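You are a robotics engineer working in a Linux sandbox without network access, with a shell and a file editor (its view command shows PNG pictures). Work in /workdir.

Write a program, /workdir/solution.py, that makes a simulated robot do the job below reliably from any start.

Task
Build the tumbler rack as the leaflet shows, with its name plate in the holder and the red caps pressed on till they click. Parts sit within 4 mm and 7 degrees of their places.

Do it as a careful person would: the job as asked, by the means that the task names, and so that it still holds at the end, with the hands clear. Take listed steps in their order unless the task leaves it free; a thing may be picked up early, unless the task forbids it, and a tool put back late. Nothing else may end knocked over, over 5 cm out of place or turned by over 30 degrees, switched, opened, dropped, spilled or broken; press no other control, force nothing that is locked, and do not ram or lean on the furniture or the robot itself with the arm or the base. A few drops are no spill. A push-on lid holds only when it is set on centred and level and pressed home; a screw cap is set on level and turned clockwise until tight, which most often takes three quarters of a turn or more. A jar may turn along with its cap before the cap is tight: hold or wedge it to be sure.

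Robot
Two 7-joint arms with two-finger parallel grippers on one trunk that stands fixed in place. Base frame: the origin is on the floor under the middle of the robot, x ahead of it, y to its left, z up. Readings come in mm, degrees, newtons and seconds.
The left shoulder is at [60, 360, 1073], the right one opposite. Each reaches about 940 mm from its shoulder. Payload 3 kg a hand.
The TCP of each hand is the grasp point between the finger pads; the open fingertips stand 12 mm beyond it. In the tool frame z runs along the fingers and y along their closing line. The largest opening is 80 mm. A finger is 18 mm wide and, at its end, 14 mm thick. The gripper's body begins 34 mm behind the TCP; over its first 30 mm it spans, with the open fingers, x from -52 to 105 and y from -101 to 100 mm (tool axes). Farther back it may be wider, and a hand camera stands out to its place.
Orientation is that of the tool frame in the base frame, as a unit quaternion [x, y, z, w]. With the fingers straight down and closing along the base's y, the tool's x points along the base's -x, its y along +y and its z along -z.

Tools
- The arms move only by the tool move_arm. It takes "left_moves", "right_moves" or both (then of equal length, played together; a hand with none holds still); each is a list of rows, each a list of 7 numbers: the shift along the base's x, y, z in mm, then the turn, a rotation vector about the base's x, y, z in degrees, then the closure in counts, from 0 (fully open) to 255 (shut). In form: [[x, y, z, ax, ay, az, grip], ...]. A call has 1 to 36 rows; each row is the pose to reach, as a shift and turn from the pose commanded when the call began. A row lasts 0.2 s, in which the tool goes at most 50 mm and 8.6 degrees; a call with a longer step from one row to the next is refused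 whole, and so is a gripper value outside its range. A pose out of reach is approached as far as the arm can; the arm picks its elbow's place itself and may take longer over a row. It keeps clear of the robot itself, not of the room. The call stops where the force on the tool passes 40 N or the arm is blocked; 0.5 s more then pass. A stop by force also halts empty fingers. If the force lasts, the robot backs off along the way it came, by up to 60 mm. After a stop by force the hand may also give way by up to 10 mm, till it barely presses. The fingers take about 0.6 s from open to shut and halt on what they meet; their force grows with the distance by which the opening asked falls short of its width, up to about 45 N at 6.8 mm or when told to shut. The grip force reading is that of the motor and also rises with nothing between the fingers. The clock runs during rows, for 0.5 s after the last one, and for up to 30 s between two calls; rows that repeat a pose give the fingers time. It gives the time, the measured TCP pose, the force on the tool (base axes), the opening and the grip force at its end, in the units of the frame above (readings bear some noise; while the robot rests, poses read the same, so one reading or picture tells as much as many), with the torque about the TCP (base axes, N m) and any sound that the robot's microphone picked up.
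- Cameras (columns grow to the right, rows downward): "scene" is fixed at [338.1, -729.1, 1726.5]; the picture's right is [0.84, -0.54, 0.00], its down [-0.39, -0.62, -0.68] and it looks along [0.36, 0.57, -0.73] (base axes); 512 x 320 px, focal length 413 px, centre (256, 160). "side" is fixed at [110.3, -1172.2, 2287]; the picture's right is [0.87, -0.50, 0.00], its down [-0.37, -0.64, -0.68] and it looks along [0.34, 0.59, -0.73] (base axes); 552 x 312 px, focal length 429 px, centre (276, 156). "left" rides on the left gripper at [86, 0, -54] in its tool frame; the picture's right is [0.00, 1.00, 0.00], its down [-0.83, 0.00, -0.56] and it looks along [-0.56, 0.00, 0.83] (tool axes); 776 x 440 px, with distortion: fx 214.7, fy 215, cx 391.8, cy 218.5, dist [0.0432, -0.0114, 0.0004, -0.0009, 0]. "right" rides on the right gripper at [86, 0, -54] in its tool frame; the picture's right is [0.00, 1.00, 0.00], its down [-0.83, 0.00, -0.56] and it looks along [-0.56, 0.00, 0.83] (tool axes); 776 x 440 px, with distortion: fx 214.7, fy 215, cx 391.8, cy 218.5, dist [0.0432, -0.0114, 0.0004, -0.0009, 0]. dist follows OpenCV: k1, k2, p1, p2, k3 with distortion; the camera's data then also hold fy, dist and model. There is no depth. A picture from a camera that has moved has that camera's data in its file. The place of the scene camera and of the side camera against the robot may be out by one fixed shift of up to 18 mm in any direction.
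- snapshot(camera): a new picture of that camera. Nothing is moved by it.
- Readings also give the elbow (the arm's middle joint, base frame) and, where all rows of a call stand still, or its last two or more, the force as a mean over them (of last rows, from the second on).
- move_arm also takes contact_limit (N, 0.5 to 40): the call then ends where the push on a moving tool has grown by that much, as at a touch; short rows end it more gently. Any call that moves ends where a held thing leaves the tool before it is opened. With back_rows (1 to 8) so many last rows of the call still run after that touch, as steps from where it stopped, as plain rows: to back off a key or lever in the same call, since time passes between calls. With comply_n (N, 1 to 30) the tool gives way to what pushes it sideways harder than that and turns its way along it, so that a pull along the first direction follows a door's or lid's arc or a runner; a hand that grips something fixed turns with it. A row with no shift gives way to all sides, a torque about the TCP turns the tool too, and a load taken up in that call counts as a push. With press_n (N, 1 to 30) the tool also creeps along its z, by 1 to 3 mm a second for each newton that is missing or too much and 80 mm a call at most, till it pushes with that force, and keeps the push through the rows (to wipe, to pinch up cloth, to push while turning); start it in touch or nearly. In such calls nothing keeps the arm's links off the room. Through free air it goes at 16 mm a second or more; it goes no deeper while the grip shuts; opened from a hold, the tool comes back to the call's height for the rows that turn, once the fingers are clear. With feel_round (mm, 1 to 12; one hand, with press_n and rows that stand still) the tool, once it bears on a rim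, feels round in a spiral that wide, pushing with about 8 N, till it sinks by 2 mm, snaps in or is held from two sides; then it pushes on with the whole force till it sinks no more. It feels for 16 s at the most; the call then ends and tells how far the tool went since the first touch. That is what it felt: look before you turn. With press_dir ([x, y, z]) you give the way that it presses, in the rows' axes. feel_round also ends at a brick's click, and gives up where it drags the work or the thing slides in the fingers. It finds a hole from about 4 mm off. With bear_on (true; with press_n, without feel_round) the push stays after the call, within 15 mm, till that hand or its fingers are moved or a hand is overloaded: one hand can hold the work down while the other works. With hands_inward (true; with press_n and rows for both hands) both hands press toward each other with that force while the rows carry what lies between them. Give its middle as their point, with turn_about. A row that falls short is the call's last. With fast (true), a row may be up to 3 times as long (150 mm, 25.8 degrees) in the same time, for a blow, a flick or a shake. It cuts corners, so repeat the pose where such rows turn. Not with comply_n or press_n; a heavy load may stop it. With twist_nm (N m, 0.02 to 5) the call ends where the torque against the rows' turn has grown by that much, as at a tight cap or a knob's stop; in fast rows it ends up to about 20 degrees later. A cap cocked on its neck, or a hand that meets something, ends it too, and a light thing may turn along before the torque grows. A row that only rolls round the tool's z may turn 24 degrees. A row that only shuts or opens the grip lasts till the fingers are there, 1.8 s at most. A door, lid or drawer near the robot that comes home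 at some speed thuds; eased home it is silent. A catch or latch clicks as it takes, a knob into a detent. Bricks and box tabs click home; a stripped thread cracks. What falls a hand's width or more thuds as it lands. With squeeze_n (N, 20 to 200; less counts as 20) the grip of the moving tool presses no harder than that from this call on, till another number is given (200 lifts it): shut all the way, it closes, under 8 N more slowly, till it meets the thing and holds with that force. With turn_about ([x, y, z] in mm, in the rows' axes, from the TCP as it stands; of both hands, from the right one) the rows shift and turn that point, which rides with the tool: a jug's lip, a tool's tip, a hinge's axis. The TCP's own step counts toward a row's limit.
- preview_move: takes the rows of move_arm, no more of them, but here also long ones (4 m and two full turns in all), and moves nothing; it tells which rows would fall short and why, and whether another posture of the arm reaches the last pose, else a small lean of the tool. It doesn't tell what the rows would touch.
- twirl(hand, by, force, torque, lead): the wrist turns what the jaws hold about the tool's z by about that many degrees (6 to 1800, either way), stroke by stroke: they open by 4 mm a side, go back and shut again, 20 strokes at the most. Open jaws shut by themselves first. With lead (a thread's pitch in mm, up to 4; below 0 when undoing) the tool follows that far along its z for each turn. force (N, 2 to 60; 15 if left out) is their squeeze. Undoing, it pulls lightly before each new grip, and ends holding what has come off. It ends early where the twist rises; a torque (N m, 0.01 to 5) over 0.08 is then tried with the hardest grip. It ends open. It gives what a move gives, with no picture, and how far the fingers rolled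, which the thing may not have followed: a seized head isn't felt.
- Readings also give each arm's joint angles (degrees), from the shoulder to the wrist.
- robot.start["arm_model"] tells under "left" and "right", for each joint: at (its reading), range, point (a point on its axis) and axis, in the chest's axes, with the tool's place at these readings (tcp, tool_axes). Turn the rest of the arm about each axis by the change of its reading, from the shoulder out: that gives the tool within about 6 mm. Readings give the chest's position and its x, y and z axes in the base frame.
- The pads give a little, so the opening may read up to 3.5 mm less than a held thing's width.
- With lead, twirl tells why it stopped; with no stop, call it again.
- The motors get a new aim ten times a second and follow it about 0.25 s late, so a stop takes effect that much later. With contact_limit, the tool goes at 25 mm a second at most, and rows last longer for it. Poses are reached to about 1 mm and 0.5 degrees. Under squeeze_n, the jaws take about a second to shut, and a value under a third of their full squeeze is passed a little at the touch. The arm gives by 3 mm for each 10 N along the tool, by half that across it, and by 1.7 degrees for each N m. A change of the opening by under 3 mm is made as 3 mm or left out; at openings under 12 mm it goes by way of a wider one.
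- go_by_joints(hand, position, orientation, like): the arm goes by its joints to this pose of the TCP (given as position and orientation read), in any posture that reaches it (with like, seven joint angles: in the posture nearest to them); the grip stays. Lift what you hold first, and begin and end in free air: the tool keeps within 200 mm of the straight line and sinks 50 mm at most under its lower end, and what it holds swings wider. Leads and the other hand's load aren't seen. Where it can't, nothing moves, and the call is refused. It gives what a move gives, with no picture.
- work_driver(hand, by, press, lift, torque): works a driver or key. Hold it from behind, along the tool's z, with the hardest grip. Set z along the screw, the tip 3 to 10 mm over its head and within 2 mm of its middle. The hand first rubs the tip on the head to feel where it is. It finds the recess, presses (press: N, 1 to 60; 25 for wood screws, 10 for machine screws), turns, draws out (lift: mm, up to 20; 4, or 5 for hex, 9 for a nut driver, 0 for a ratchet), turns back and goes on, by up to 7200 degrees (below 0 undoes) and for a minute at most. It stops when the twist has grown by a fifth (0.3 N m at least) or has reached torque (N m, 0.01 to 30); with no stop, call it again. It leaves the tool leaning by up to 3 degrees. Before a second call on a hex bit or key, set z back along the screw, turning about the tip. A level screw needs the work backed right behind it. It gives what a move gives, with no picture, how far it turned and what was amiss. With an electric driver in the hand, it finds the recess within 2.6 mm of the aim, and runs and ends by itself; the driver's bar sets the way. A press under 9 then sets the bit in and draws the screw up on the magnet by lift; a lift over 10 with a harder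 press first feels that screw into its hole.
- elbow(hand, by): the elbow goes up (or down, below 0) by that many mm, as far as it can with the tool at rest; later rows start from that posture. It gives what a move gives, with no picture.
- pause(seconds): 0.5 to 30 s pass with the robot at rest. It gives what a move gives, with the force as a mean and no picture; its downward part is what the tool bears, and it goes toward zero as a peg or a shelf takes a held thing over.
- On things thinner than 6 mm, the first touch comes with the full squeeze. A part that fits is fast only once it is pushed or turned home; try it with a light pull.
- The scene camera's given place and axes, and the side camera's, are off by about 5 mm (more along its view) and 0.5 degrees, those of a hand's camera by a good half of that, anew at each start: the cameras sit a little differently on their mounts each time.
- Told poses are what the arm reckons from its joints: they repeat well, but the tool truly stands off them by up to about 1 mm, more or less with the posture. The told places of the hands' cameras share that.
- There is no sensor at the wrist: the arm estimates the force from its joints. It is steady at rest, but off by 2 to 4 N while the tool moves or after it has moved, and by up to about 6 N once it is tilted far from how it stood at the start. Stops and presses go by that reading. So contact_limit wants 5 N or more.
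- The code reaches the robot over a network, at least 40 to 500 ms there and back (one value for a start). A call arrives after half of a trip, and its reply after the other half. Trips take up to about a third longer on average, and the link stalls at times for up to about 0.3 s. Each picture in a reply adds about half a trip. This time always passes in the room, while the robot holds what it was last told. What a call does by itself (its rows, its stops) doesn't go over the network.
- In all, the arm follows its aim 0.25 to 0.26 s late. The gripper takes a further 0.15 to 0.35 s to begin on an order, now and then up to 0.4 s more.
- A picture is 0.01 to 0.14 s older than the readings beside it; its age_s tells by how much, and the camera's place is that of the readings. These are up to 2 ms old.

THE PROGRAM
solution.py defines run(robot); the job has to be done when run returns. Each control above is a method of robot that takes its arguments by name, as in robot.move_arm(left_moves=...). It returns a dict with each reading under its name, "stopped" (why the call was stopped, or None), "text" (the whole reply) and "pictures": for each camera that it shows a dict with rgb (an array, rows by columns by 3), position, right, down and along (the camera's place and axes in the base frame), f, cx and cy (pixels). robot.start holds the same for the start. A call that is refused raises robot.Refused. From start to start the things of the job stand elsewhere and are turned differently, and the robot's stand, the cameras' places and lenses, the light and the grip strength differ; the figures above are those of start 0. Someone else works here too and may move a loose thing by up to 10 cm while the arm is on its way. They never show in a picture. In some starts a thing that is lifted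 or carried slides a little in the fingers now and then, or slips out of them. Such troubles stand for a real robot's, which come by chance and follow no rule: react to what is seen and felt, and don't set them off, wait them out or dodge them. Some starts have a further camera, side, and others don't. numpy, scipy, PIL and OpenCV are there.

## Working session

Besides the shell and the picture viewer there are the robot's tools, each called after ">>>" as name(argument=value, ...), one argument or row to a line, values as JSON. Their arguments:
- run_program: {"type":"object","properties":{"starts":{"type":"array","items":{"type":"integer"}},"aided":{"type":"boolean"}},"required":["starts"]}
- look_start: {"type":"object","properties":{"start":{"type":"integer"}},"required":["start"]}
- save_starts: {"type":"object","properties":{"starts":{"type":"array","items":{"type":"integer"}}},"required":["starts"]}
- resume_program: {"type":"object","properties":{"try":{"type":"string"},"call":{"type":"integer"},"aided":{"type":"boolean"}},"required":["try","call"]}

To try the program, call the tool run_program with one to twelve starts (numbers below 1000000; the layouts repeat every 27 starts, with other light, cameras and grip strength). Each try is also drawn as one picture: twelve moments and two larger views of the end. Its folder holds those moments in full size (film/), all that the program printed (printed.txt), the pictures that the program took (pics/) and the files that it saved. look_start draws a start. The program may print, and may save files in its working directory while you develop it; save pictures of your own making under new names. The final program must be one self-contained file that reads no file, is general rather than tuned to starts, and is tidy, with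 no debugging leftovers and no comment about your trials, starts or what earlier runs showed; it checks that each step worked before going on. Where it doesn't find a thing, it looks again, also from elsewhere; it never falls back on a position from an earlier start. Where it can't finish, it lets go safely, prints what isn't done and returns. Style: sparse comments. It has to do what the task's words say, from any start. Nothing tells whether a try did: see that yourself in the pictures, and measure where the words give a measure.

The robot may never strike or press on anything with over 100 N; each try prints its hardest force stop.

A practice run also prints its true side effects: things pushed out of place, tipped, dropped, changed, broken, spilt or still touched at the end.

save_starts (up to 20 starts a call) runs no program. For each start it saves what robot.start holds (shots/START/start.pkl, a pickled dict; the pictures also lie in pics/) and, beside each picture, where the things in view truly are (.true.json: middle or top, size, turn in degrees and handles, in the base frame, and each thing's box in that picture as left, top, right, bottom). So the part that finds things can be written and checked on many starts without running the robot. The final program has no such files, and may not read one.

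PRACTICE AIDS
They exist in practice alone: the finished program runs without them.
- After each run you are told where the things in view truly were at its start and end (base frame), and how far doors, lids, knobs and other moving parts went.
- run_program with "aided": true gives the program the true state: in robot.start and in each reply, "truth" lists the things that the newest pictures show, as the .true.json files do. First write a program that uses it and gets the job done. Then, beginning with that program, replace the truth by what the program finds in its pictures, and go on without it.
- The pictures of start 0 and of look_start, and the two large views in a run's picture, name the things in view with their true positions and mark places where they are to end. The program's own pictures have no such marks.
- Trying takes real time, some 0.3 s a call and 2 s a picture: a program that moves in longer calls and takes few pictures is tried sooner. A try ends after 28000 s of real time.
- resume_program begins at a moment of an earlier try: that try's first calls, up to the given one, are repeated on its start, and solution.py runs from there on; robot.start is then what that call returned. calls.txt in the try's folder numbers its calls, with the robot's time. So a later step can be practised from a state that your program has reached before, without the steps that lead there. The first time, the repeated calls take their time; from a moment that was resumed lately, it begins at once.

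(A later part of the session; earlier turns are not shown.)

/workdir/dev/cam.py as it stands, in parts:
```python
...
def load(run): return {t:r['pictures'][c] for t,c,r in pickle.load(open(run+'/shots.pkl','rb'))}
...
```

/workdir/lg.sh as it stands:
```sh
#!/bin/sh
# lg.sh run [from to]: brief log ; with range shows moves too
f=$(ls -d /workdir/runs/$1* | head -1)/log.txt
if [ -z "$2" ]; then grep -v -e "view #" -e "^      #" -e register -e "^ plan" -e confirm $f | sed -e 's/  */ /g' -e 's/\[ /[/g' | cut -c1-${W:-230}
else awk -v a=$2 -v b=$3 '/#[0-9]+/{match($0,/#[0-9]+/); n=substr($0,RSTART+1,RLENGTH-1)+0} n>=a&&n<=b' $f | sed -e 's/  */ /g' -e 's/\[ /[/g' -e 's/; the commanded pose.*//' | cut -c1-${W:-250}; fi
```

>>> run_program(
  starts=[1,3,5,7,10,12,15,20],
)

```text
start 1: the program ran to its end; ended at 1116 s after 539 calls; force stops 0; side effects: none; picture: runs/029_start1/film.png
truly, at the start (base frame, mm): rack floor middle [777.0, 3.0, 752.0], turned -91.0 degrees; corner post middle [813.0, -328.0, 801.0], turned 75.0 degrees; corner post middle [791.0, -441.0, 793.0], turned -58.0 degrees; corner post middle [904.0, -313.0, 801.0], turned -91.0 degrees; corner post middle [810.0, -247.0, 801.0], turned -83.0 degrees; rack wall middle [775.0, 443.0, 788.0], turned 0.0 degrees; rack wall middle [775.0, 412.0, 788.0], turned 0.0 degrees; rack wall middle [775.0, 381.0, 788.0], turned 0.0 degrees; rack wall middle [775.0, 350.0, 788.0], turned 0.0 degrees; lower divider middle [775.0, 319.0, 787.0], turned 0.0 degrees; upper divider middle [775.0, 257.0, 787.0], turned 0.0 degrees; lower divider middle [775.0, 288.0, 787.0], turned 0.0 degrees; upper divider middle [775.0, 226.0, 787.0], turned 0.0 degrees; name plate middle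 [685.0, -285.0, 773.0], turned -90.0 degrees; post cap middle [829.0, -185.0, 755.0], turned -63.0 degrees; post cap middle [920.0, -391.0, 755.0], turned -43.0 degrees
truly, at the end (base frame, mm): rack floor middle [690.0, 0.0, 752.0], turned -89.0 degrees; corner post middle [817.0, -115.0, 800.0], turned 92.0 degrees; corner post middle [578.0, 116.0, 800.0], turned -89.0 degrees; corner post middle [581.0, -120.0, 800.0], turned -89.0 degrees; corner post middle [814.0, 121.0, 800.0], turned -89.0 degrees; rack wall middle [580.0, -2.0, 804.0], turned -89.0 degrees; rack wall middle [696.0, 119.0, 804.0], turned 1.0 degrees; rack wall middle [700.0, -118.0, 804.0], turned 1.0 degrees; rack wall middle [816.0, 3.0, 804.0], turned 91.0 degrees; lower divider middle [658.0, 0.0, 803.0], turned -89.0 degrees; upper divider middle [698.0, -39.0, 803.0], turned 1.0 degrees; lower divider middle [737.0, 2.0, 803.0], turned -89.0 degrees; upper divider middle [697.0, 40.0, 803.0], turned 1.0 degrees; name plate middle [555.0, -2.0, 771.0], turned 91.0 degrees; post cap middle [817.0, -115.0, 852.0], turned -73.0 degrees; post cap middle [581.0, -120.0, 852.0], turned -9.0 degrees
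Setback: the name plate slipped out.
Setback: the corner post slipped out.
Setback: the rack wall slipped out.
Setback: the rack wall slipped out.
Setback: the rack wall slipped out.
Setback: the rack wall slipped out.
Setback: the fingers missed the rack wall.
Setback: the lower divider slipped out.
Setback: the post cap slipped out.
The rack is built.

start 3: the program ran to its end; ended at 1340 s after 462 calls; force stops 0; side effects: none; picture: runs/029_start3/film.png
truly, at the start (base frame, mm): rack floor middle [775.0, 25.0, 752.0], turned -90.0 degrees; corner post middle [865.0, -192.0, 803.0], turned -90.0 degrees; corner post middle [943.0, -305.0, 793.0], turned -52.0 degrees; corner post middle [770.0, -314.0, 801.0], turned -63.0 degrees; corner post middle [920.0, -398.0, 801.0], turned 148.0 degrees; rack wall middle [768.0, 451.0, 788.0], turned 0.0 degrees; rack wall middle [768.0, 420.0, 788.0], turned 0.0 degrees; rack wall middle [768.0, 389.0, 788.0], turned 0.0 degrees; rack wall middle [768.0, 358.0, 788.0], turned 0.0 degrees; lower divider middle [768.0, 327.0, 787.0], turned 0.0 degrees; upper divider middle [768.0, 265.0, 787.0], turned 0.0 degrees; lower divider middle [768.0, 296.0, 787.0], turned 0.0 degrees; upper divider middle [768.0, 234.0, 787.0], turned 0.0 degrees; name plate middle [685.0, -285.0, 773.0], turned -90.0 degrees; post cap middle [804.0, -194.0, 755.0], turned -4.0 degrees; post cap middle [824.0, -265.0, 755.0], turned -98.0 degrees
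truly, at the end (base frame, mm): rack floor middle [698.0, 2.0, 752.0], turned -88.0 degrees; corner post middle [819.0, 125.0, 800.0], turned -89.0 degrees; corner post middle [592.0, -120.0, 800.0], turned 3.0 degrees; corner post middle [828.0, -111.0, 800.0], turned -88.0 degrees; corner post middle [583.0, 116.0, 800.0], turned -178.0 degrees; rack wall middle [710.0, -115.0, 804.0], turned -178.0 degrees; rack wall middle [701.0, 121.0, 804.0], turned 2.0 degrees; rack wall middle [796.0, 547.0, 746.0], turned -1.0 degrees; rack wall middle [823.0, 6.0, 804.0], turned -88.0 degrees; lower divider middle [768.0, 327.0, 787.0], turned 0.0 degrees; upper divider middle [768.0, 265.0, 787.0], turned 0.0 degrees; lower divider middle [768.0, 296.0, 787.0], turned 0.0 degrees; upper divider middle [768.0, 234.0, 787.0], turned 0.0 degrees; name plate middle [563.0, -3.0, 771.0], turned -88.0 degrees; post cap middle [804.0, -194.0, 755.0], turned -4.0 degrees; post cap middle [824.0, -265.0, 755.0], turned -98.0 degrees
Setback: the name plate slipped out.
Setback: no way is found to bring the next name plate to its place.
Setback: no way is found to bring the next name plate to its place.
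Setback: no way is found to bring the next name plate to its place.
Setback: the corner post slipped out.
Setback: the corner post slipped out.
Setback: the rack wall slipped out.
Setback: the rack wall is no longer where it was.
Setback: no way is found to bring the next rack wall to its place.
Setback: no way is found to bring the next rack wall to its place.
Setback: no way is found to bring the next rack wall to its place.
Setback: no way is found to bring the next rack wall to its place.
Giving up: too many tries have failed.
Not fitted: 1 x rack wall, 2 x lower divider, 2 x upper divider, 4 x post cap

start 5: the program ran to its end; ended at 690 s after 377 calls; force stops 0; side effects: none; picture: runs/029_start5/film.png
truly, at the start (base frame, mm): rack floor middle [775.0, -25.0, 752.0], turned -90.0 degrees; corner post middle [826.0, -220.0, 801.0], turned -4.0 degrees; corner post middle [816.0, -479.0, 793.0], turned -59.0 degrees; corner post middle [955.0, -463.0, 793.0], turned 86.0 degrees; corner post middle [773.0, -426.0, 801.0], turned -92.0 degrees; rack wall middle [779.0, 402.0, 788.0], turned 1.0 degrees; rack wall middle [779.0, 371.0, 788.0], turned 1.0 degrees; rack wall middle [780.0, 340.0, 788.0], turned 1.0 degrees; rack wall middle [781.0, 309.0, 788.0], turned 1.0 degrees; lower divider middle [781.0, 278.0, 787.0], turned 1.0 degrees; upper divider middle [782.0, 216.0, 787.0], turned 1.0 degrees; lower divider middle [782.0, 247.0, 787.0], turned 1.0 degrees; upper divider middle [783.0, 185.0, 787.0], turned 1.0 degrees; name plate middle [685.0, -335.0, 773.0], turned -90.0 degrees; post cap middle [824.0, -281.0, 755.0], turned 85.0 degrees; post cap middle [774.0, -369.0, 755.0], turned 159.0 degrees
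truly, at the end (base frame, mm): rack floor middle [698.0, 1.0, 752.0], turned -87.0 degrees; corner post middle [830.0, -109.0, 800.0], turned 3.0 degrees; corner post middle [580.0, 113.0, 800.0], turned -87.0 degrees; corner post middle [594.0, -123.0, 800.0], turned -177.0 degrees; corner post middle [816.0, 126.0, 800.0], turned -87.0 degrees; rack wall middle [588.0, -5.0, 804.0], turned -87.0 degrees; rack wall middle [699.0, 120.0, 804.0], turned 3.0 degrees; rack wall middle [711.0, -116.0, 804.0], turned 3.0 degrees; rack wall middle [823.0, 8.0, 804.0], turned -87.0 degrees; lower divider middle [744.0, 4.0, 803.0], turned -87.0 degrees; upper divider middle [739.0, 156.0, 784.0], turned 2.0 degrees; lower divider middle [666.0, -1.0, 803.0], turned -87.0 degrees; upper divider middle [707.0, -37.0, 803.0], turned 3.0 degrees; name plate middle [563.0, -7.0, 771.0], turned -87.0 degrees; post cap middle [824.0, -281.0, 755.0], turned 85.0 degrees; post cap middle [774.0, -369.0, 755.0], turned 159.0 degrees
Setback: the corner post slipped out.
Setback: the rack wall slipped out.
Setback: the lower divider slipped out.
Setback: the lower divider slipped out.
Setback: the upper divider slipped out.
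Setback: no way is found to bring the next upper divider to its place.
Setback: no way is found to bring the next upper divider to its place.
Setback: no way is found to bring the next upper divider to its place.
Setback: no way is found to bring the next upper divider to its place.
Giving up: too many tries have failed.
Not fitted: 1 x upper divider, 4 x post cap

start 7: the program ran to its end; ended at 486 s after 182 calls; force stops 4, the hardest at 40 N; side effects: none; picture: runs/029_start7/film.png
truly, at the start (base frame, mm): rack floor middle [775.0, 25.0, 752.0], turned -90.0 degrees; corner post middle [859.0, -189.0, 803.0], turned -89.0 degrees; corner post middle [960.0, -307.0, 793.0], turned 101.0 degrees; corner post middle [826.0, -356.0, 801.0], turned 104.0 degrees; corner post middle [905.0, -393.0, 801.0], turned 162.0 degrees; rack wall middle [777.0, 457.0, 788.0], turned -3.0 degrees; rack wall middle [775.0, 426.0, 788.0], turned -3.0 degrees; rack wall middle [774.0, 395.0, 788.0], turned -3.0 degrees; rack wall middle [772.0, 364.0, 788.0], turned -3.0 degrees; lower divider middle [771.0, 333.0, 787.0], turned -3.0 degrees; upper divider middle [768.0, 271.0, 787.0], turned -3.0 degrees; lower divider middle [769.0, 302.0, 787.0], turned -3.0 degrees; upper divider middle [766.0, 240.0, 787.0], turned -3.0 degrees; name plate middle [681.0, -285.0, 773.0], turned -89.0 degrees; post cap middle [803.0, -162.0, 755.0], turned 147.0 degrees; post cap middle [770.0, -252.0, 755.0], turned -89.0 degrees
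truly, at the end (base frame, mm): rack floor middle [668.0, 16.0, 752.0], turned -90.0 degrees; corner post middle [859.0, -189.0, 803.0], turned -89.0 degrees; corner post middle [960.0, -307.0, 793.0], turned 101.0 degrees; corner post middle [826.0, -356.0, 801.0], turned 104.0 degrees; corner post middle [904.0, -393.0, 801.0], turned 162.0 degrees; rack wall middle [777.0, 457.0, 788.0], turned -3.0 degrees; rack wall middle [775.0, 426.0, 788.0], turned -3.0 degrees; rack wall middle [774.0, 395.0, 788.0], turned -3.0 degrees; rack wall middle [772.0, 364.0, 788.0], turned -3.0 degrees; lower divider middle [771.0, 333.0, 787.0], turned -3.0 degrees; upper divider middle [768.0, 271.0, 787.0], turned -3.0 degrees; lower divider middle [769.0, 302.0, 787.0], turned -3.0 degrees; upper divider middle [766.0, 240.0, 787.0], turned -3.0 degrees; name plate middle [533.0, 14.0, 771.0], turned -90.0 degrees; post cap middle [803.0, -162.0, 755.0], turned 147.0 degrees; post cap middle [770.0, -252.0, 755.0], turned -89.0 degrees
Setback: the name plate slipped out.
Setback: no way is found to bring the next name plate to its place.
Setback: no way is found to bring the next name plate to its place.
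Setback: no way is found to bring the next name plate to its place.
Setback: no way is found to bring the next name plate to its place.
Giving up: too many tries have failed.
Not fitted: 1 x name plate, 4 x corner post, 4 x rack wall, 2 x lower divider, 2 x upper divider, 4 x post cap

start 10: the program ran to its end; ended at 512 s after 265 calls; force stops 0; side effects: none; picture: runs/029_start10/film.png
truly, at the start (base frame, mm): rack floor middle [771.0, -8.0, 752.0], turned -97.0 degrees; corner post middle [791.0, -264.0, 801.0], turned -74.0 degrees; corner post middle [788.0, -433.0, 801.0], turned 22.0 degrees; corner post middle [873.0, -480.0, 793.0], turned 17.0 degrees; corner post middle [865.0, -428.0, 803.0], turned -90.0 degrees; rack wall middle [775.0, 409.0, 788.0], turned -3.0 degrees; rack wall middle [774.0, 378.0, 788.0], turned -3.0 degrees; rack wall middle [772.0, 347.0, 788.0], turned -3.0 degrees; rack wall middle [771.0, 316.0, 788.0], turned -3.0 degrees; lower divider middle [769.0, 285.0, 787.0], turned -3.0 degrees; upper divider middle [767.0, 223.0, 787.0], turned -3.0 degrees; lower divider middle [768.0, 254.0, 787.0], turned -3.0 degrees; upper divider middle [765.0, 192.0, 787.0], turned -3.0 degrees; name plate middle [685.0, -335.0, 773.0], turned -90.0 degrees; post cap middle [765.0, -211.0, 755.0], turned -75.0 degrees; post cap middle [763.0, -316.0, 755.0], turned -69.0 degrees
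truly, at the end (base frame, mm): rack floor middle [691.0, 0.0, 752.0], turned -90.0 degrees; corner post middle [817.0, 118.0, 800.0], turned -90.0 degrees; corner post middle [816.0, -118.0, 800.0], turned 0.0 degrees; corner post middle [580.0, -117.0, 800.0], turned 89.0 degrees; corner post middle [581.0, 119.0, 800.0], turned 1.0 degrees; rack wall middle [699.0, 118.0, 804.0], turned -1.0 degrees; rack wall middle [698.0, -118.0, 804.0], turned 0.0 degrees; rack wall middle [743.0, 323.0, 786.0], turned -3.0 degrees; rack wall middle [816.0, 0.0, 804.0], turned -90.0 degrees; lower divider middle [770.0, 285.0, 787.0], turned -3.0 degrees; upper divider middle [767.0, 223.0, 787.0], turned -3.0 degrees; lower divider middle [768.0, 254.0, 787.0], turned -3.0 degrees; upper divider middle [765.0, 192.0, 787.0], turned -3.0 degrees; name plate middle [557.0, 1.0, 771.0], turned -90.0 degrees; post cap middle [765.0, -211.0, 755.0], turned -75.0 degrees; post cap middle [763.0, -316.0, 755.0], turned -69.0 degrees
Setback: the corner post slipped out.
Setback: the corner post slipped out.
Setback: the rack wall slipped out.
Setback: the rack wall slipped out.
Setback: no way is found to bring the next rack wall to its place.
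Setback: no way is found to bring the next rack wall to its place.
Setback: no way is found to bring the next rack wall to its place.
Setback: no way is found to bring the next rack wall to its place.
Giving up: too many tries have failed.
Not fitted: 1 x rack wall, 2 x lower divider, 2 x upper divider, 4 x post cap

start 12: the program ran to its end; ended at 1464 s after 689 calls; force stops 0; side effects: none; picture: runs/029_start12/film.png
truly, at the start (base frame, mm): rack floor middle [771.0, 72.0, 752.0], turned -81.0 degrees; corner post middle [811.0, -155.0, 801.0], turned 129.0 degrees; corner post middle [838.0, -387.0, 793.0], turned -51.0 degrees; corner post middle [766.0, -397.0, 793.0], turned -61.0 degrees; corner post middle [824.0, -296.0, 801.0], turned 41.0 degrees; rack wall middle [769.0, 505.0, 788.0], turned 0.0 degrees; rack wall middle [769.0, 474.0, 788.0], turned 0.0 degrees; rack wall middle [769.0, 443.0, 788.0], turned 0.0 degrees; rack wall middle [769.0, 412.0, 788.0], turned 0.0 degrees; lower divider middle [769.0, 381.0, 787.0], turned 0.0 degrees; upper divider middle [769.0, 319.0, 787.0], turned 0.0 degrees; lower divider middle [769.0, 350.0, 787.0], turned 0.0 degrees; upper divider middle [769.0, 288.0, 787.0], turned 0.0 degrees; name plate middle [685.0, -235.0, 773.0], turned -90.0 degrees; post cap middle [922.0, -266.0, 755.0], turned -92.0 degrees; post cap middle [762.0, -251.0, 755.0], turned 177.0 degrees
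truly, at the end (base frame, mm): rack floor middle [693.0, 44.0, 752.0], turned -89.0 degrees; corner post middle [822.0, -71.0, 800.0], turned 91.0 degrees; corner post middle [580.0, 159.0, 800.0], turned -88.0 degrees; corner post middle [585.0, -77.0, 800.0], turned -89.0 degrees; corner post middle [816.0, 165.0, 800.0], turned 91.0 degrees; rack wall middle [705.0, -74.0, 804.0], turned 1.0 degrees; rack wall middle [583.0, 42.0, 804.0], turned -89.0 degrees; rack wall middle [698.0, 162.0, 804.0], turned 1.0 degrees; rack wall middle [819.0, 47.0, 804.0], turned -89.0 degrees; lower divider middle [661.0, 43.0, 803.0], turned -88.0 degrees; upper divider middle [702.0, 5.0, 803.0], turned 1.0 degrees; lower divider middle [740.0, 45.0, 803.0], turned -88.0 degrees; upper divider middle [700.0, 83.0, 803.0], turned 1.0 degrees; name plate middle [558.0, 41.0, 771.0], turned -89.0 degrees; post cap middle [580.0, 159.0, 852.0], turned -79.0 degrees; post cap middle [822.0, -71.0, 852.0], turned 176.0 degrees
Setback: the corner post slipped out.
Setback: the lower divider slipped out.
Setback: the upper divider slipped out.
Setback: the post cap slipped out.
Setback: the post cap slipped out.
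Giving up: too many tries have failed.
Not fitted: 2 x post cap

start 15: the program ran to its end; ended at 816 s after 505 calls; force stops 0; side effects: none; picture: runs/029_start15/film.png
truly, at the start (base frame, mm): rack floor middle [776.0, 31.0, 752.0], turned -87.0 degrees; corner post middle [865.0, -192.0, 803.0], turned -90.0 degrees; corner post middle [804.0, -431.0, 793.0], turned 63.0 degrees; corner post middle [780.0, -370.0, 801.0], turned 136.0 degrees; corner post middle [940.0, -363.0, 793.0], turned 158.0 degrees; rack wall middle [777.0, 452.0, 788.0], turned -4.0 degrees; rack wall middle [775.0, 422.0, 788.0], turned -4.0 degrees; rack wall middle [773.0, 391.0, 788.0], turned -4.0 degrees; rack wall middle [770.0, 360.0, 788.0], turned -4.0 degrees; lower divider middle [768.0, 329.0, 787.0], turned -4.0 degrees; upper divider middle [763.0, 267.0, 787.0], turned -4.0 degrees; lower divider middle [766.0, 298.0, 787.0], turned -4.0 degrees; upper divider middle [761.0, 236.0, 787.0], turned -4.0 degrees; name plate middle [685.0, -285.0, 773.0], turned -90.0 degrees; post cap middle [766.0, -173.0, 755.0], turned 135.0 degrees; post cap middle [775.0, -254.0, 755.0], turned -90.0 degrees
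truly, at the end (base frame, mm): rack floor middle [696.0, 4.0, 752.0], turned -88.0 degrees; corner post middle [816.0, 127.0, 800.0], turned 2.0 degrees; corner post middle [580.0, 117.0, 800.0], turned 92.0 degrees; corner post middle [826.0, -109.0, 800.0], turned -178.0 degrees; corner post middle [590.0, -118.0, 800.0], turned -87.0 degrees; rack wall middle [821.0, 9.0, 804.0], turned -87.0 degrees; rack wall middle [699.0, 122.0, 804.0], turned 3.0 degrees; rack wall middle [709.0, -113.0, 804.0], turned 2.0 degrees; rack wall middle [585.0, 0.0, 804.0], turned -87.0 degrees; lower divider middle [743.0, 6.0, 803.0], turned -88.0 degrees; upper divider middle [701.0, 44.0, 803.0], turned 2.0 degrees; lower divider middle [664.0, 3.0, 803.0], turned -88.0 degrees; upper divider middle [705.0, -35.0, 803.0], turned 2.0 degrees; name plate middle [560.0, -2.0, 771.0], turned -88.0 degrees; post cap middle [580.0, 117.0, 852.0], turned 148.0 degrees; post cap middle [826.0, -109.0, 852.0], turned -84.0 degrees
Setback: the rack wall slipped out.
Setback: the lower divider slipped out.
Setback: the upper divider slipped out.
Setback: the post cap slipped out.
Setback: the post cap slipped out.
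The rack is built.

start 20: the program ran to its end; ended at 524 s after 160 calls; force stops 0; side effects: none; picture: runs/029_start20/film.png
truly, at the start (base frame, mm): rack floor middle [786.0, 82.0, 752.0], turned -90.0 degrees; corner post middle [865.0, -142.0, 803.0], turned -90.0 degrees; corner post middle [865.0, -204.0, 803.0], turned -90.0 degrees; corner post middle [941.0, -278.0, 793.0], turned -78.0 degrees; corner post middle [825.0, -375.0, 793.0], turned -77.0 degrees; rack wall middle [775.0, 493.0, 788.0], turned 0.0 degrees; rack wall middle [775.0, 462.0, 788.0], turned 0.0 degrees; rack wall middle [775.0, 431.0, 788.0], turned 0.0 degrees; rack wall middle [775.0, 400.0, 788.0], turned 0.0 degrees; lower divider middle [775.0, 369.0, 787.0], turned 0.0 degrees; upper divider middle [775.0, 307.0, 787.0], turned 0.0 degrees; lower divider middle [775.0, 338.0, 787.0], turned 0.0 degrees; upper divider middle [775.0, 276.0, 787.0], turned 0.0 degrees; name plate middle [685.0, -235.0, 773.0], turned -90.0 degrees; post cap middle [786.0, -127.0, 755.0], turned -8.0 degrees; post cap middle [775.0, -204.0, 755.0], turned -90.0 degrees
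truly, at the end (base frame, mm): rack floor middle [695.0, 45.0, 752.0], turned -88.0 degrees; corner post middle [865.0, -142.0, 803.0], turned -90.0 degrees; corner post middle [865.0, -204.0, 803.0], turned -90.0 degrees; corner post middle [941.0, -278.0, 793.0], turned -78.0 degrees; corner post middle [825.0, -375.0, 793.0], turned -77.0 degrees; rack wall middle [775.0, 493.0, 788.0], turned 0.0 degrees; rack wall middle [775.0, 462.0, 788.0], turned 0.0 degrees; rack wall middle [775.0, 431.0, 788.0], turned 0.0 degrees; rack wall middle [775.0, 400.0, 788.0], turned 0.0 degrees; lower divider middle [775.0, 369.0, 787.0], turned 0.0 degrees; upper divider middle [775.0, 307.0, 787.0], turned 0.0 degrees; lower divider middle [775.0, 338.0, 787.0], turned 0.0 degrees; upper divider middle [775.0, 276.0, 787.0], turned 0.0 degrees; name plate middle [560.0, 39.0, 771.0], turned -88.0 degrees; post cap middle [786.0, -127.0, 755.0], turned -8.0 degrees; post cap middle [775.0, -204.0, 755.0], turned -90.0 degrees
Setback: the name plate slipped out.
Setback: no way is found to bring the next name plate to its place.
Setback: no way is found to bring the next name plate to its place.
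Setback: no way is found to bring the next name plate to its place.
Setback: no way is found to bring the next name plate to its place.
Giving up: too many tries have failed.
Not fitted: 1 x name plate, 4 x corner post, 4 x rack wall, 2 x lower divider, 2 x upper divider, 4 x post cap
```

```bash
cd /workdir; cat lb.sh; for s in 7 20; do echo == $s; grep -n -e DROP -e "name plate" -e ink -e "force on the tool passed" -e MARK -e SETBACK runs/029_start$s/log.txt | sed 's/  */ /g' | cut -c1-200 | head -42; done
```

```text
#!/bin/sh
W=320 ./lg.sh $1 | awk '/DROP/{f=1} f' | grep -v -e "^ mat" -e still -e unwound -e "slipped out" -e "^ seated" -e "^ inspect" -e "^ lowered" -e "^ held" | awk '!/^ not/ || $(NF-3)>0.42' | sed -e 's/np.float64//g' -e 's/ [0-9]* s real//' -e 's/ to \[[^]]*\] yaw [-0-9.]* tilt [-0-9.]* seat/ seat/' | awk '/^MARK/{m=$2; next} {print m, $0}' | cut -c1-${W2:-200}
== 7
29: found name plate [ 680.6 -285.1 748.4] yaw 91.0 tilt 0.1 0.93 246 0.50 0 []
38:MARK 12 103 s real
55: #24 t59 l 9 [659.4 -2. 775.7] [ 0. -0. 0.] err [-22.4 13.7 0.1 0. 0.1 -0.6] F [0. 0.2 0. ] M [0.08, -0.05, -0.11] gap 68.00 q [31 46 0 96 0 38 31] {'press_n': 10, 'press_dir': [0, 0, -1]} stopped 
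65: #31 t65 l 5 [659.5 -1.9 775.7] [-0. -0. -0.] err [-19.1 11.7 -0.1 0. 0.2 -0.1] F [0.3 0.6 0.1] M [-0.04, 0.08, -0.2] gap 68.00 q [31 46 0 95 0 39 31] {'press_n': 10, 'press_dir': [0, 0, -1]} stopp
75: #38 t72 l 5 [659.5 -1.9 775.8] [-0. -0. -0.] err [-16.2 9. 0. 0. 0.1 0. ] F [0.6 0. 1.2] M [0.13, -0.1, -0.02] gap 68.00 q [31 47 1 94 -1 39 32] {'press_n': 10, 'press_dir': [0, 0, -1]} stopped in
85: #45 t78 l 5 [659.5 -1.8 775.8] [-0. -0. -0.] err [-21.2 14. -0.1 -0. 0. 0.3] F [ 0.2 -0.4 1.4] M [0.21, 0.04, -0.07] gap 68.00 q [30 46 1 96 -1 38 32] {'press_n': 10, 'press_dir': [0, 0, -1]} stop
89:MARK 47 257 s real
90:PLAN name plate right 200.79 from [ 680.6 -285.1 748.4] yaw 91.0 tilt 0.1 to [532. 14.9 746. ] yaw 90.0 tilt 0.0 seat grasp [ 0. 0. 42.] (5, 21) [-0. -0. 0. 91.] [ 0. 0. -0. 90.] 177.00 198.67
94: confirm name plate 0.94 96 0.50 [ 0.1 -0.3 -0. -0. -0. -0. ]
99: plan name plate right 0.29 from [ 680.5 -286.1 775.6] yaw 91.0 tilt 0.2 to [532. 14.9 746. ] yaw 90.0 tilt 0.0 seat grasp [ 0.6 -0. 42.3] (4, 80.0) [ 0. 0. -0. 91.] [ 0. 0. -0. 90.] 179.57 199.00
100:DROP ('name plate', 1) 16 [531.8 14.4 785.9] yaw 89.8 tilt 0.0
101:SETBACK the name plate slipped out 
102:MARK 58 302 s real
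114: ink [0. 0.]
115: not name plate [ 657.6 -294.7 797.1] yaw -80.4 tilt 155.3 0.34 304 0.50 0 []
116: ink [1.3 0.8]
117: not name plate [637.6 219.5 770.5] yaw 71.1 tilt 88.9 0.56 378 0.50 0 []
118: ink [0. 0.]
119: not name plate [695. 174.2 797.1] yaw -3.4 tilt 140.0 0.44 378 0.50 0 []
128: ink [0. 1.1]
129: not name plate [ 657.1 -276.8 803.2] yaw -95.0 tilt 158.3 0.43 361 0.50 0 []
139: ink [0.2 0. ]
140: not name plate [ 685.4 -294.5 748. ] yaw 89.4 tilt 0.1 0.26 205 0.50 0 []
141: ink [0. 0.2]
142: not name plate [ 689.9 -423.7 884.9] yaw -101.3 tilt 132.7 0.35 442 0.50 0 []
143: ink [0.2 0. ]
144: not name plate [ 531.5 -507. 770.4] yaw -177.8 tilt 90.0 0.34 341 0.50 0 []
160: ink [0. 0.]
161: not name plate [ 685.5 -299.5 741.2] yaw 91.5 tilt 4.7 0.49 130 0.50 0 []
162: ink [0.2 0.4]
163: not name plate [1003.8 -448.5 741.4] yaw -2.2 tilt 0.1 0.34 518 0.50 0 []
164: ink [3.2 0.3]
165: not name plate [ 887. -453.1 739.4] yaw 178.9 tilt 0.3 0.34 767 0.50 0 []
166: ink [3.2 0.4]
167: not name plate [ 887.2 -453.2 739.4] yaw -0.9 tilt 0.2 0.34 746 0.50 0 []
168:SETBACK no way is found to bring the next name plate to its place 
169:MARK 89 504 s real
180: ink [0. 0.3]
181: not name plate [ 663. -311.8 794.7] yaw -69.1 tilt 144.1 0.37 223 0.50 0 []
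182: ink [14.5 4.1]
183: not name plate [665.4 217.8 791.8] yaw 176.8 tilt 179.2 0.46 378 0.50 0 []
184: ink [0. 0.]
== 20
29: found name plate [ 684.6 -235.3 748.3] yaw 90.0 tilt 0.2 0.80 273 0.50 0 []
38:MARK 12 90 s real
50:MARK 19 167 s real
51:PLAN name plate right 200.83 from [ 684.6 -235.3 748.3] yaw 90.0 tilt 0.2 to [560.5 39.2 746. ] yaw 92.1 tilt 0.0 seat grasp [ 0. 0. 42.] (5, 21) [-0. 0. 0. 90.] [ 0. 0. -0. 92.] 164.22 161.61
55: confirm name plate 0.94 96 0.50 [-0.2 -0.1 0.1 -0.1 -0.3 -0.2]
60: plan name plate right 0.32 from [ 684. -235.6 776.7] yaw 89.7 tilt 0.3 to [560.5 39.2 746. ] yaw 92.1 tilt 0.0 seat grasp [-0.6 0. 41.9] (4, 80.0) [-0. -0. 0. 90.] [ 0. 0. -0. 92.] 169.26 161.94
63:DROP ('name plate', 1) 0 [560.3 39. 776.6] yaw 92.3 tilt 0.2
64:SETBACK the name plate slipped out 
65:MARK 33 218 s real
77: ink [0. 0.]
78: not name plate [ 690.1 -237.1 753.8] yaw 94.0 tilt 31.5 0.42 313 0.50 0 []
79: ink [0. 0.]
80: not name plate [539.9 73.7 771.3] yaw -89.8 tilt 173.0 0.58 206 0.50 0 []
81: ink [0. 0.]
82: not name plate [556.3 80.1 779.8] yaw 85.6 tilt 31.4 0.66 271 0.50 0 []
83: ink [0. 0.]
84: not name plate [548.1 75. 769.2] yaw 103.3 tilt 42.1 0.41 338 0.50 0 []
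94: ink [0. 0.]
95: not name plate [ 681.3 -239.8 748.4] yaw 97.1 tilt 0.1 0.19 268 0.50 0 []
96: ink [0. 0.]
97: not name plate [569.9 31.7 738.6] yaw 178.8 tilt 88.3 0.60 233 0.50 0 ['rack floor']
98: ink [0. 0.]
99: not name plate [590.3 99.6 741.8] yaw -89.9 tilt 90.2 0.62 300 0.50 0 ['rack floor']
100: ink [0.4 0.1]
101: not name plate [750. 223.7 740.4] yaw -89.9 tilt 90.0 0.29 497 0.50 0 []
111: ink [0.1 0. ]
112: not name plate [ 689.5 -240.3 747.7] yaw 90.6 tilt 0.1 0.25 238 0.50 0 []
113: ink [0. 1.8]
114: not name plate [ 693.5 -414.8 890.2] yaw -44.9 tilt 134.9 0.45 432 0.50 0 []
115: ink [0.2 0.1]
116: not name plate [ 697. -443.9 880.6] yaw 103.2 tilt 149.3 0.46 352 0.50 0 []
132: not name plate [ 687.6 -230.4 747.8] yaw 92.2 tilt 0.1 0.37 196 0.50 0 []
133: ink [1.4 0.1]
134: not name plate [ 995.5 -404.1 737.4] yaw 0.9 tilt 0.8 0.32 668 0.50 0 []
135: ink [1.8 0.2]
136: not name plate [ 959.7 -404.2 737.6] yaw -179.0 tilt 0.8 0.34 702 0.50 0 []
137: ink [2.2 0. ]
138: not name plate [ 899.7 -102.7 790.1] yaw 133.8 tilt 179.9 0.22 1168 0.50 0 []
139:SETBACK no way is found to bring the next name plate to its place 
140:MARK 65 469 s real
151: ink [0. 0.]
152: not name plate [ 685.8 -246.9 751.5] yaw 97.5 tilt 29.8 0.40 278 0.50 0 []
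```

```bash
cd /workdir; for s in 3 5 10; do echo == $s; n=$(grep -n DROP runs/029_start$s/log.txt | tail -1 | cut -d: -f1); tail -n +$n runs/029_start$s/log.txt | grep -e DROP -e "found" -e PLAN -e MARK -e SETBACK -e confirm -e " not " | grep -v "not .* 0\.[0-4][0-9] [0-9]* [01]\...* 0 " | sed 's/  */ /g' | cut -c1-200 | head -16; done
```

```text
== 3
DROP ('rack wall', 4) 0 [753.9 354.9 845.2] yaw -35.0 tilt 0.7
SETBACK the rack wall slipped out 
MARK 238 1833 s real
 found rack wall [761.7 357.9 830.5] yaw -30.6 tilt 89.4 0.80 686 1.00 0 []
PLAN rack wall left 211.28 from [767.5 357.7 748.9] yaw -0.1 tilt 0.1 to [822.9 7.2 764. ] yaw -87.7 tilt 0.0 seat grasp [-80.9 0. 76. ] (np.float64(6.0), 16) [ 0. -22. 0. -0.] [-22. -1. 0. -88.] 243.
 confirm rack wall 0.85 83 1.00 [-2.8 0.4 0.8 -0.2 0.5 0.1]
MARK 265 1986 s real
PLAN rack wall left 211.54 from [767.3 451. 748.8] yaw 0.1 tilt 0.2 to [ 708.6 -116.1 764. ] yaw -178.0 tilt 0.0 seat grasp [57.8 0. 76. ] (np.float64(6.0), 16) [ 0. 0. -0. 0.] [ -0. 0. 0. -178.] 35.2
 confirm rack wall 0.93 56 1.00 [ 1.3 0.4 -0.2 -0. -0.1 -0.1]
MARK 287 2097 s real
PLAN rack wall left 221.52 from [761.7 357.9 830.5] yaw -30.6 tilt 89.4 to [663.3 25.4 923.2] yaw -135.8 tilt 47.2 HANDOVER grasp [-18. 0.7 39.5] (np.float64(79.0), np.float64(87.0)) [ 0. -0. 0. -31.]
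 confirm rack wall 0.16 203 0.08 [-3.5 -0. -0.5 -0.2 -0.6 0. ]
SETBACK the rack wall is no longer where it was 
MARK 292 2122 s real
 not rack wall [767.8 419.5 748.6] yaw -0.0 tilt 0.1 0.85 506 0.00 0 ['rack wall']
PLAN rack wall left 200.93 from [767.3 419.8 748.8] yaw 0.0 tilt 0.1 to [700.5 120.4 764. ] yaw 2.2 tilt 0.0 seat grasp [ 0. 0. 69.] (np.float64(6.0), 16) [ 0. 0. -0. 0.] [ 0. -0. 0. 2.] 95.28 122.55
== 5
DROP ('upper divider', 2) 4 [752.9 115.6 868. ] yaw -19.2 tilt 0.4
SETBACK the upper divider slipped out 
MARK 319 1877 s real
 found upper divider [738.9 173.9 748.7] yaw -177.5 tilt 27.5 0.77 709 0.99 0 []
PLAN upper divider left 201.45 from [783.1 184.6 747.7] yaw 1.1 tilt 0.1 to [707.4 -37.6 764. ] yaw 3.2 tilt 0.0 seat grasp [ 0. 0. 68.] (np.float64(5.0), 16) [-0. -0. 0. 1.] [ 0. -0. 0. 3.] 61.48 46.
 confirm upper divider 0.95 135 1.00 [-0. -0.2 0.3 -0.7 0.1 -0.1]
MARK 346 2027 s real
SETBACK no way is found to bring the next upper divider to its place 
MARK 346 2028 s real
 found upper divider [738.8 173.8 749.1] yaw -177.5 tilt 27.1 0.91 314 0.98 0 []
SETBACK no way is found to bring the next upper divider to its place 
MARK 353 2073 s real
 found upper divider [738.6 173.3 749. ] yaw 2.5 tilt 27.2 0.90 310 0.98 0 []
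SETBACK no way is found to bring the next upper divider to its place 
MARK 362 2137 s real
 not upper divider [744. 100.5 742.5] yaw 2.3 tilt 90.0 0.82 43 1.00 0 ['rack floor']
== 10
DROP ('rack wall', 2) 1 [748. 270.1 845. ] yaw -25.2 tilt 0.5
SETBACK the rack wall slipped out 
MARK 218 1239 s real
 found rack wall [743.9 336.9 749.8] yaw 177.4 tilt 21.6 0.81 683 0.97 0 []
PLAN rack wall left 200.94 from [775.8 408. 747.8] yaw -2.4 tilt 0.2 to [699.6 117.6 764. ] yaw -0.2 tilt 0.0 seat grasp [ 0. 0. 69.] (np.float64(6.0), 16) [ 0. 0. -0. -2.] [-0. -0. 0. -0.] 87.84 122.
 confirm rack wall 0.80 127 1.00 [ 0.8 0.2 0.2 -0. 0. -0.1]
MARK 245 1396 s real
SETBACK no way is found to bring the next rack wall to its place 
MARK 245 1399 s real
 not rack wall [766.9 300.1 744.1] yaw -2.7 tilt 4.6 0.50 325 0.79 0 []
 found rack wall [744. 336.6 749.5] yaw 177.3 tilt 21.6 0.79 467 0.93 0 []
SETBACK no way is found to bring the next rack wall to its place 
MARK 251 1439 s real
 found rack wall [744.2 336.8 749.2] yaw 177.3 tilt 21.7 0.74 507 0.83 0 []
SETBACK no way is found to bring the next rack wall to its place 
MARK 257 1489 s real
```

```bash
cd /workdir; W=330 ./lg.sh 029_start7 12 33; grep -n -e "^mat" -e calib -e holder runs/029_start7/log.txt | cut -c1-200; cd dev; python3 - <<'E'
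from L import *
for d in sorted(glob.glob('/workdir/runs/02[1-9]*')):
    ms=sorted(glob.glob(d+'/m*.pkl'))
    if ms: s=pickle.load(open(ms[0],'rb')); print(os.path.basename(d),s['corner'][:2,3],end='; ')
E
```

```text
 view #12 left
holder [5.1 1. 0.2 0.4]
calib [-1.1 -0.1 -1.8 0.1 -0. 0.1 0.7 -2. 2.2 0.3 -0.1 0.2 781.6 24.2 740. -0. ] 1.02
mat [771.3 347.7 740. ] yaw -2.9 tilt 0.0 0.62
mat [770.2 -283.3 740. ] yaw 0.9 tilt 0.0 0.73
 found upper divider [766.3 239.1 748. ] yaw -2.8 tilt 0.1 0.82 614 0.88 0 []
 found upper divider [767.9 270.2 748.3] yaw -2.8 tilt 0.1 0.87 514 0.82 0 []
 found lower divider [769.3 301.2 748.2] yaw -2.8 tilt 0.1 0.81 685 0.85 0 []
 found lower divider [770.7 332.4 748.4] yaw -2.8 tilt 0.1 0.81 645 0.67 0 []
 found rack wall [772.2 363.2 748.9] yaw -2.9 tilt 0.0 0.80 586 0.71 0 []
 found rack wall [773.6 394.2 749. ] yaw -2.9 tilt 0.1 0.85 421 1.00 0 []
 found rack wall [775.2 425.2 748.9] yaw -2.9 tilt 0.0 0.79 389 0.97 0 []
 found rack wall [776.6 455.3 748.9] yaw -2.8 tilt 0.6 0.87 267 0.98 0 []
 found name plate [680.6 -285.1 748.4] yaw 91.0 tilt 0.1 0.93 246 0.50 0 []
 found corner post [825.6 -356.4 748.2] yaw 14.0 tilt 0.1 0.88 623 0.98 0 []
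 found corner post [859.1 -188.8 749.6] yaw -179.2 tilt 0.1 0.87 638 0.96 0 []
 found corner post [904.1 -393.1 748.1] yaw -108.5 tilt 0.1 0.82 467 0.95 0 []
 found corner post [959.7 -307.5 740. ] yaw -79.1 tilt 0.1 0.79 507 0.97 0 []
 found post cap [770.9 -314.2 748.5] yaw -2.6 tilt 0.0 0.93 142 0.98 0 []
 found post cap [802.4 -161.7 748.4] yaw -7.8 tilt 0.1 0.91 145 0.97 0 []
 found post cap [792.5 -407.8 748.6] yaw -5.3 tilt 0.0 0.90 112 0.97 0 []
 found post cap [769.9 -252.2 748.4] yaw -10.3 tilt 0.0 0.90 153 0.99 0 []
MARK 12 103 s real
floor off [-85.6 -24.2 0. 0. 0. 0. ]
 #13 t44 l 9 [742.3 24.2 886. ] [-0. -0. -0.] err [-0. -0.3 -0.4 0. 0. -0.1] F [1. 0.3 1.5] M gap 68.00 q [26 51 0 68 0 61 26] 
 view #14 left
 register left 0.82 0.62 664 [-0.5 0. 0.4 -0. 0.1 -0. ]
 #15 t45 l 4 [741.9 24.3 786. ] [-0. -0. -0.] err [0.3 -0.1 0.3 0. 0. -0. ] F [0.7 0.4 0.3] M gap 68.00 q [26 60 0 66 0 53 26] 
 #16 t47 l 1 [741.9 24.3 772. ] [-0. -0. -0.] err [-0.2 0.1 3.4 -0.1 0. -0. ] F [0.4 0.5 1.2] M [-0.02, 0.04, -0.04] gap 68.00 q [26 62 0 66 0 52 26] {'contact_limit': 6} stopped in row 1 (left hand): the force on the tool changed by as much as was asked
 #17 t50 l 14 [653.5 -0.9 775.4] [0. -0. 0.] err [1.6 -0.6 0.4 0. -0.3 -0.2] F [5. 1.7 10.8] M [0.21, 0.21, -0.34] gap 68.00 q [31 49 0 90 0 41 31] {'press_n': 10, 'press_dir': [0, 0, -1]} 
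 #18 t51 l 3 [655.1 -1.5 892.4] [-0. -0. -0.] err [-2.2 1. -6.5 0. 0.2 0.1] F [1.8 0. -0.7] M gap 68.00 q [31 37 0 92 0 50 31] 
 view #19 left
 register left 0.87 0.52 627 [-46.7 33.8 0.5 0. 0.1 -1.2]
floor off [46.7 -33.8 0. 0. 0. 1.2]
 #20 t54 l 4 [610.1 34.6 886. ] [-0. -0. -1.] err [1. -0.5 0.2 0. 0. 0.6] F [0.3 -0.8 0. ] M gap 68.00 q [30 29 0 107 0 44 30] 
 view #21 left
 register left 0.85 0.62 665 [-0.5 -0.2 0.6 -0. 0.2 0.1]
 #22 t56 l 4 [609.6 34.4 786. ] [-0. -0. -1.] err [0.7 -0.3 0.4 0.1 0.2 -0. ] F [0.8 0.1 0.7] M gap 68.00 q [30 40 0 105 0 35 30] 
 #23 t57 l 1 [609.6 34.4 772. ] [-0. -0. -1.] err [1. -0.4 3.7 0.1 0.2 -0. ] F [0.7 0.7 0. ] M [-0.03, 0.16, -0.1] gap 68.00 q [30 41 0 105 0 34 30] {'contact_limit': 6} stopped in row 1 (left hand): the force on the tool changed by as much as was asked
 #24 t59 l 9 [659.4 -2. 775.7] [0. -0. 0.] err [-22.4 13.7 0.1 0. 0.1 -0.6] F [0. 0.2 0. ] M [0.08, -0.05, -0.11] gap 68.00 q [31 46 0 96 0 38 31] {'press_n': 10, 'press_dir': [0, 0, -1]} stopped in row 7 (left hand): the force on the tool passed its limit at 40 N (the readings are from after the stop)
 #25 t60 l 3 [637. 11.7 892.4] [0. 0. -1.] err [0.2 0.2 -0.6 -0. -0.1 -0. ] F [0.3 0.2 -0.4] M gap 68.00 q [31 34 0 98 0 49 31] 
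 view #26 left
 register left 0.85 0.62 672 [-21.9 15.3 0.5 0. 0.1 0.2]
floor off [21.9 -15.3 0. 0. 0. -0.2]
 #27 t61 l 1 [634.8 15.2 886. ] [0. -0. 0.] err [0.4 0.1 0.2 -0. 0.1 -0.3] F [0. 0.5 -0.1] M gap 68.00 q [31 34 0 99 0 48 31] 
 view #28 left
 register left 0.83 0.62 664 [-0.1 -0. 0.3 0.1 0.2 -0. ]
 #29 t63 l 4 [634.7 15.2 786. ] [0. -0. 0.] err [0.7 0.1 0.5 -0.1 -0. -0.2] F [1. -0.1 -0.1] M gap 68.00 q [30 44 0 97 0 38 31] 
 #30 t64 l 1 [634.7 15.2 772. ] [0. -0. 0.] err [-0. 0.4 3.7 -0. 0.1 -0.2] F [0.7 0.2 0.8] M [0.11, 0.2, -0.26] gap 68.00 q [30 45 0 97 0 38 31] {'contact_limit': 6} stopped in row 1 (left hand): the force on the tool changed by as much as was asked
 #31 t65 l 5 [659.5 -1.9 775.7] [-0. -0. -0.] err [-19.1 11.7 -0.1 0. 0.2 -0.1] F [0.3 0.6 0.1] M [-0.04, 0.08, -0.2] gap 68.00 q [31 46 0 95 0 39 31] {'press_n': 10, 'press_dir': [0, 0, -1]} stopped in row 3 (left hand): the force on the tool passed its limit at 40 N (the readings are from after the stop)
 #32 t66 l 3 [640.4 9.8 892.2] [0. 0. -0.] err [0. -0.3 -0.3 0. 0. -0. ] F [0.9 0.3 -0.4] M gap 68.00 q [30 34 1 97 0 49 31] 
 view #33 left
 register left 0.84 0.62 675 [-22.2 15.2 0.4 0.1 0.3 0.1]
floor off [22.2 -15.2 0. 0. 0. -0.1]
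17:holder [5.1 1.  0.2 0.4]
18:calib [ -1.1  -0.1  -1.8   0.1  -0.    0.1   0.7  -2.    2.2   0.3  -0.1   0.2 781.6  24.2 740.   -0. ] 1.02
19:mat [771.3 347.7 740. ] yaw -2.9 tilt 0.0 0.62
20:mat [ 770.2 -283.3  740. ] yaw 0.9 tilt 0.0 0.73
021_start32 [ 546. -547.]; 021_start48 [ 542.   -497.25]; 022_start32 [ 546.   -546.89]; 022_start48 [ 542.   -496.98]; 023_start39 [ 542.   -447.27]; 023_start52 [ 544.   -546.95]; 023_start53 [ 542.   -496.31]; 023_start59 [ 542.   -546.55]; 024_start53 [ 542.   -496.31]; 025_start52 [ 544.   -546.95]; 026_start0 [ 544.   -498.99]; 026_start13 [ 542.   -498.46]; 026_start3 [ 544.   -496.57]; 026_start7 [ 542.   -497.38]; 027_start55 [ 542.   -498.97]; 027_start60 [ 542.  -547.1]; 027_start64 [ 544.   -548.92]; 027_start66 [ 542.   -447.37]; 027_start73 [ 544.   -448.09]; 027_start74 [ 542.   -447.38]; 027_start77 [ 546.   -596.81]; 027_start86 [ 544.   -547.31]; 028_start11 [ 546.   -497.14]; 028_start14 [ 542.   -497.83]; 028_start16 [ 542.   -499.63]; 028_start18 [ 544.   -548.38]; 028_start2 [ 540.   -497.23]; 028_start4 [ 542.  -447.8]; 028_start8 [ 544.   -547.68]; 028_start9 [ 544.   -496.95]; 029_start1 [ 542.   -498.85]; 029_start10 [ 544.   -547.22]; 029_start12 [ 544.   -446.58]; 029_start15 [ 542.   -496.86]; 029_start20 [ 542.   -447.26]; 029_start3 [ 544.   -496.66]; 029_start5 [ 544.   -548.12]; 029_start7 [ 542.   -497.32]; 
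```

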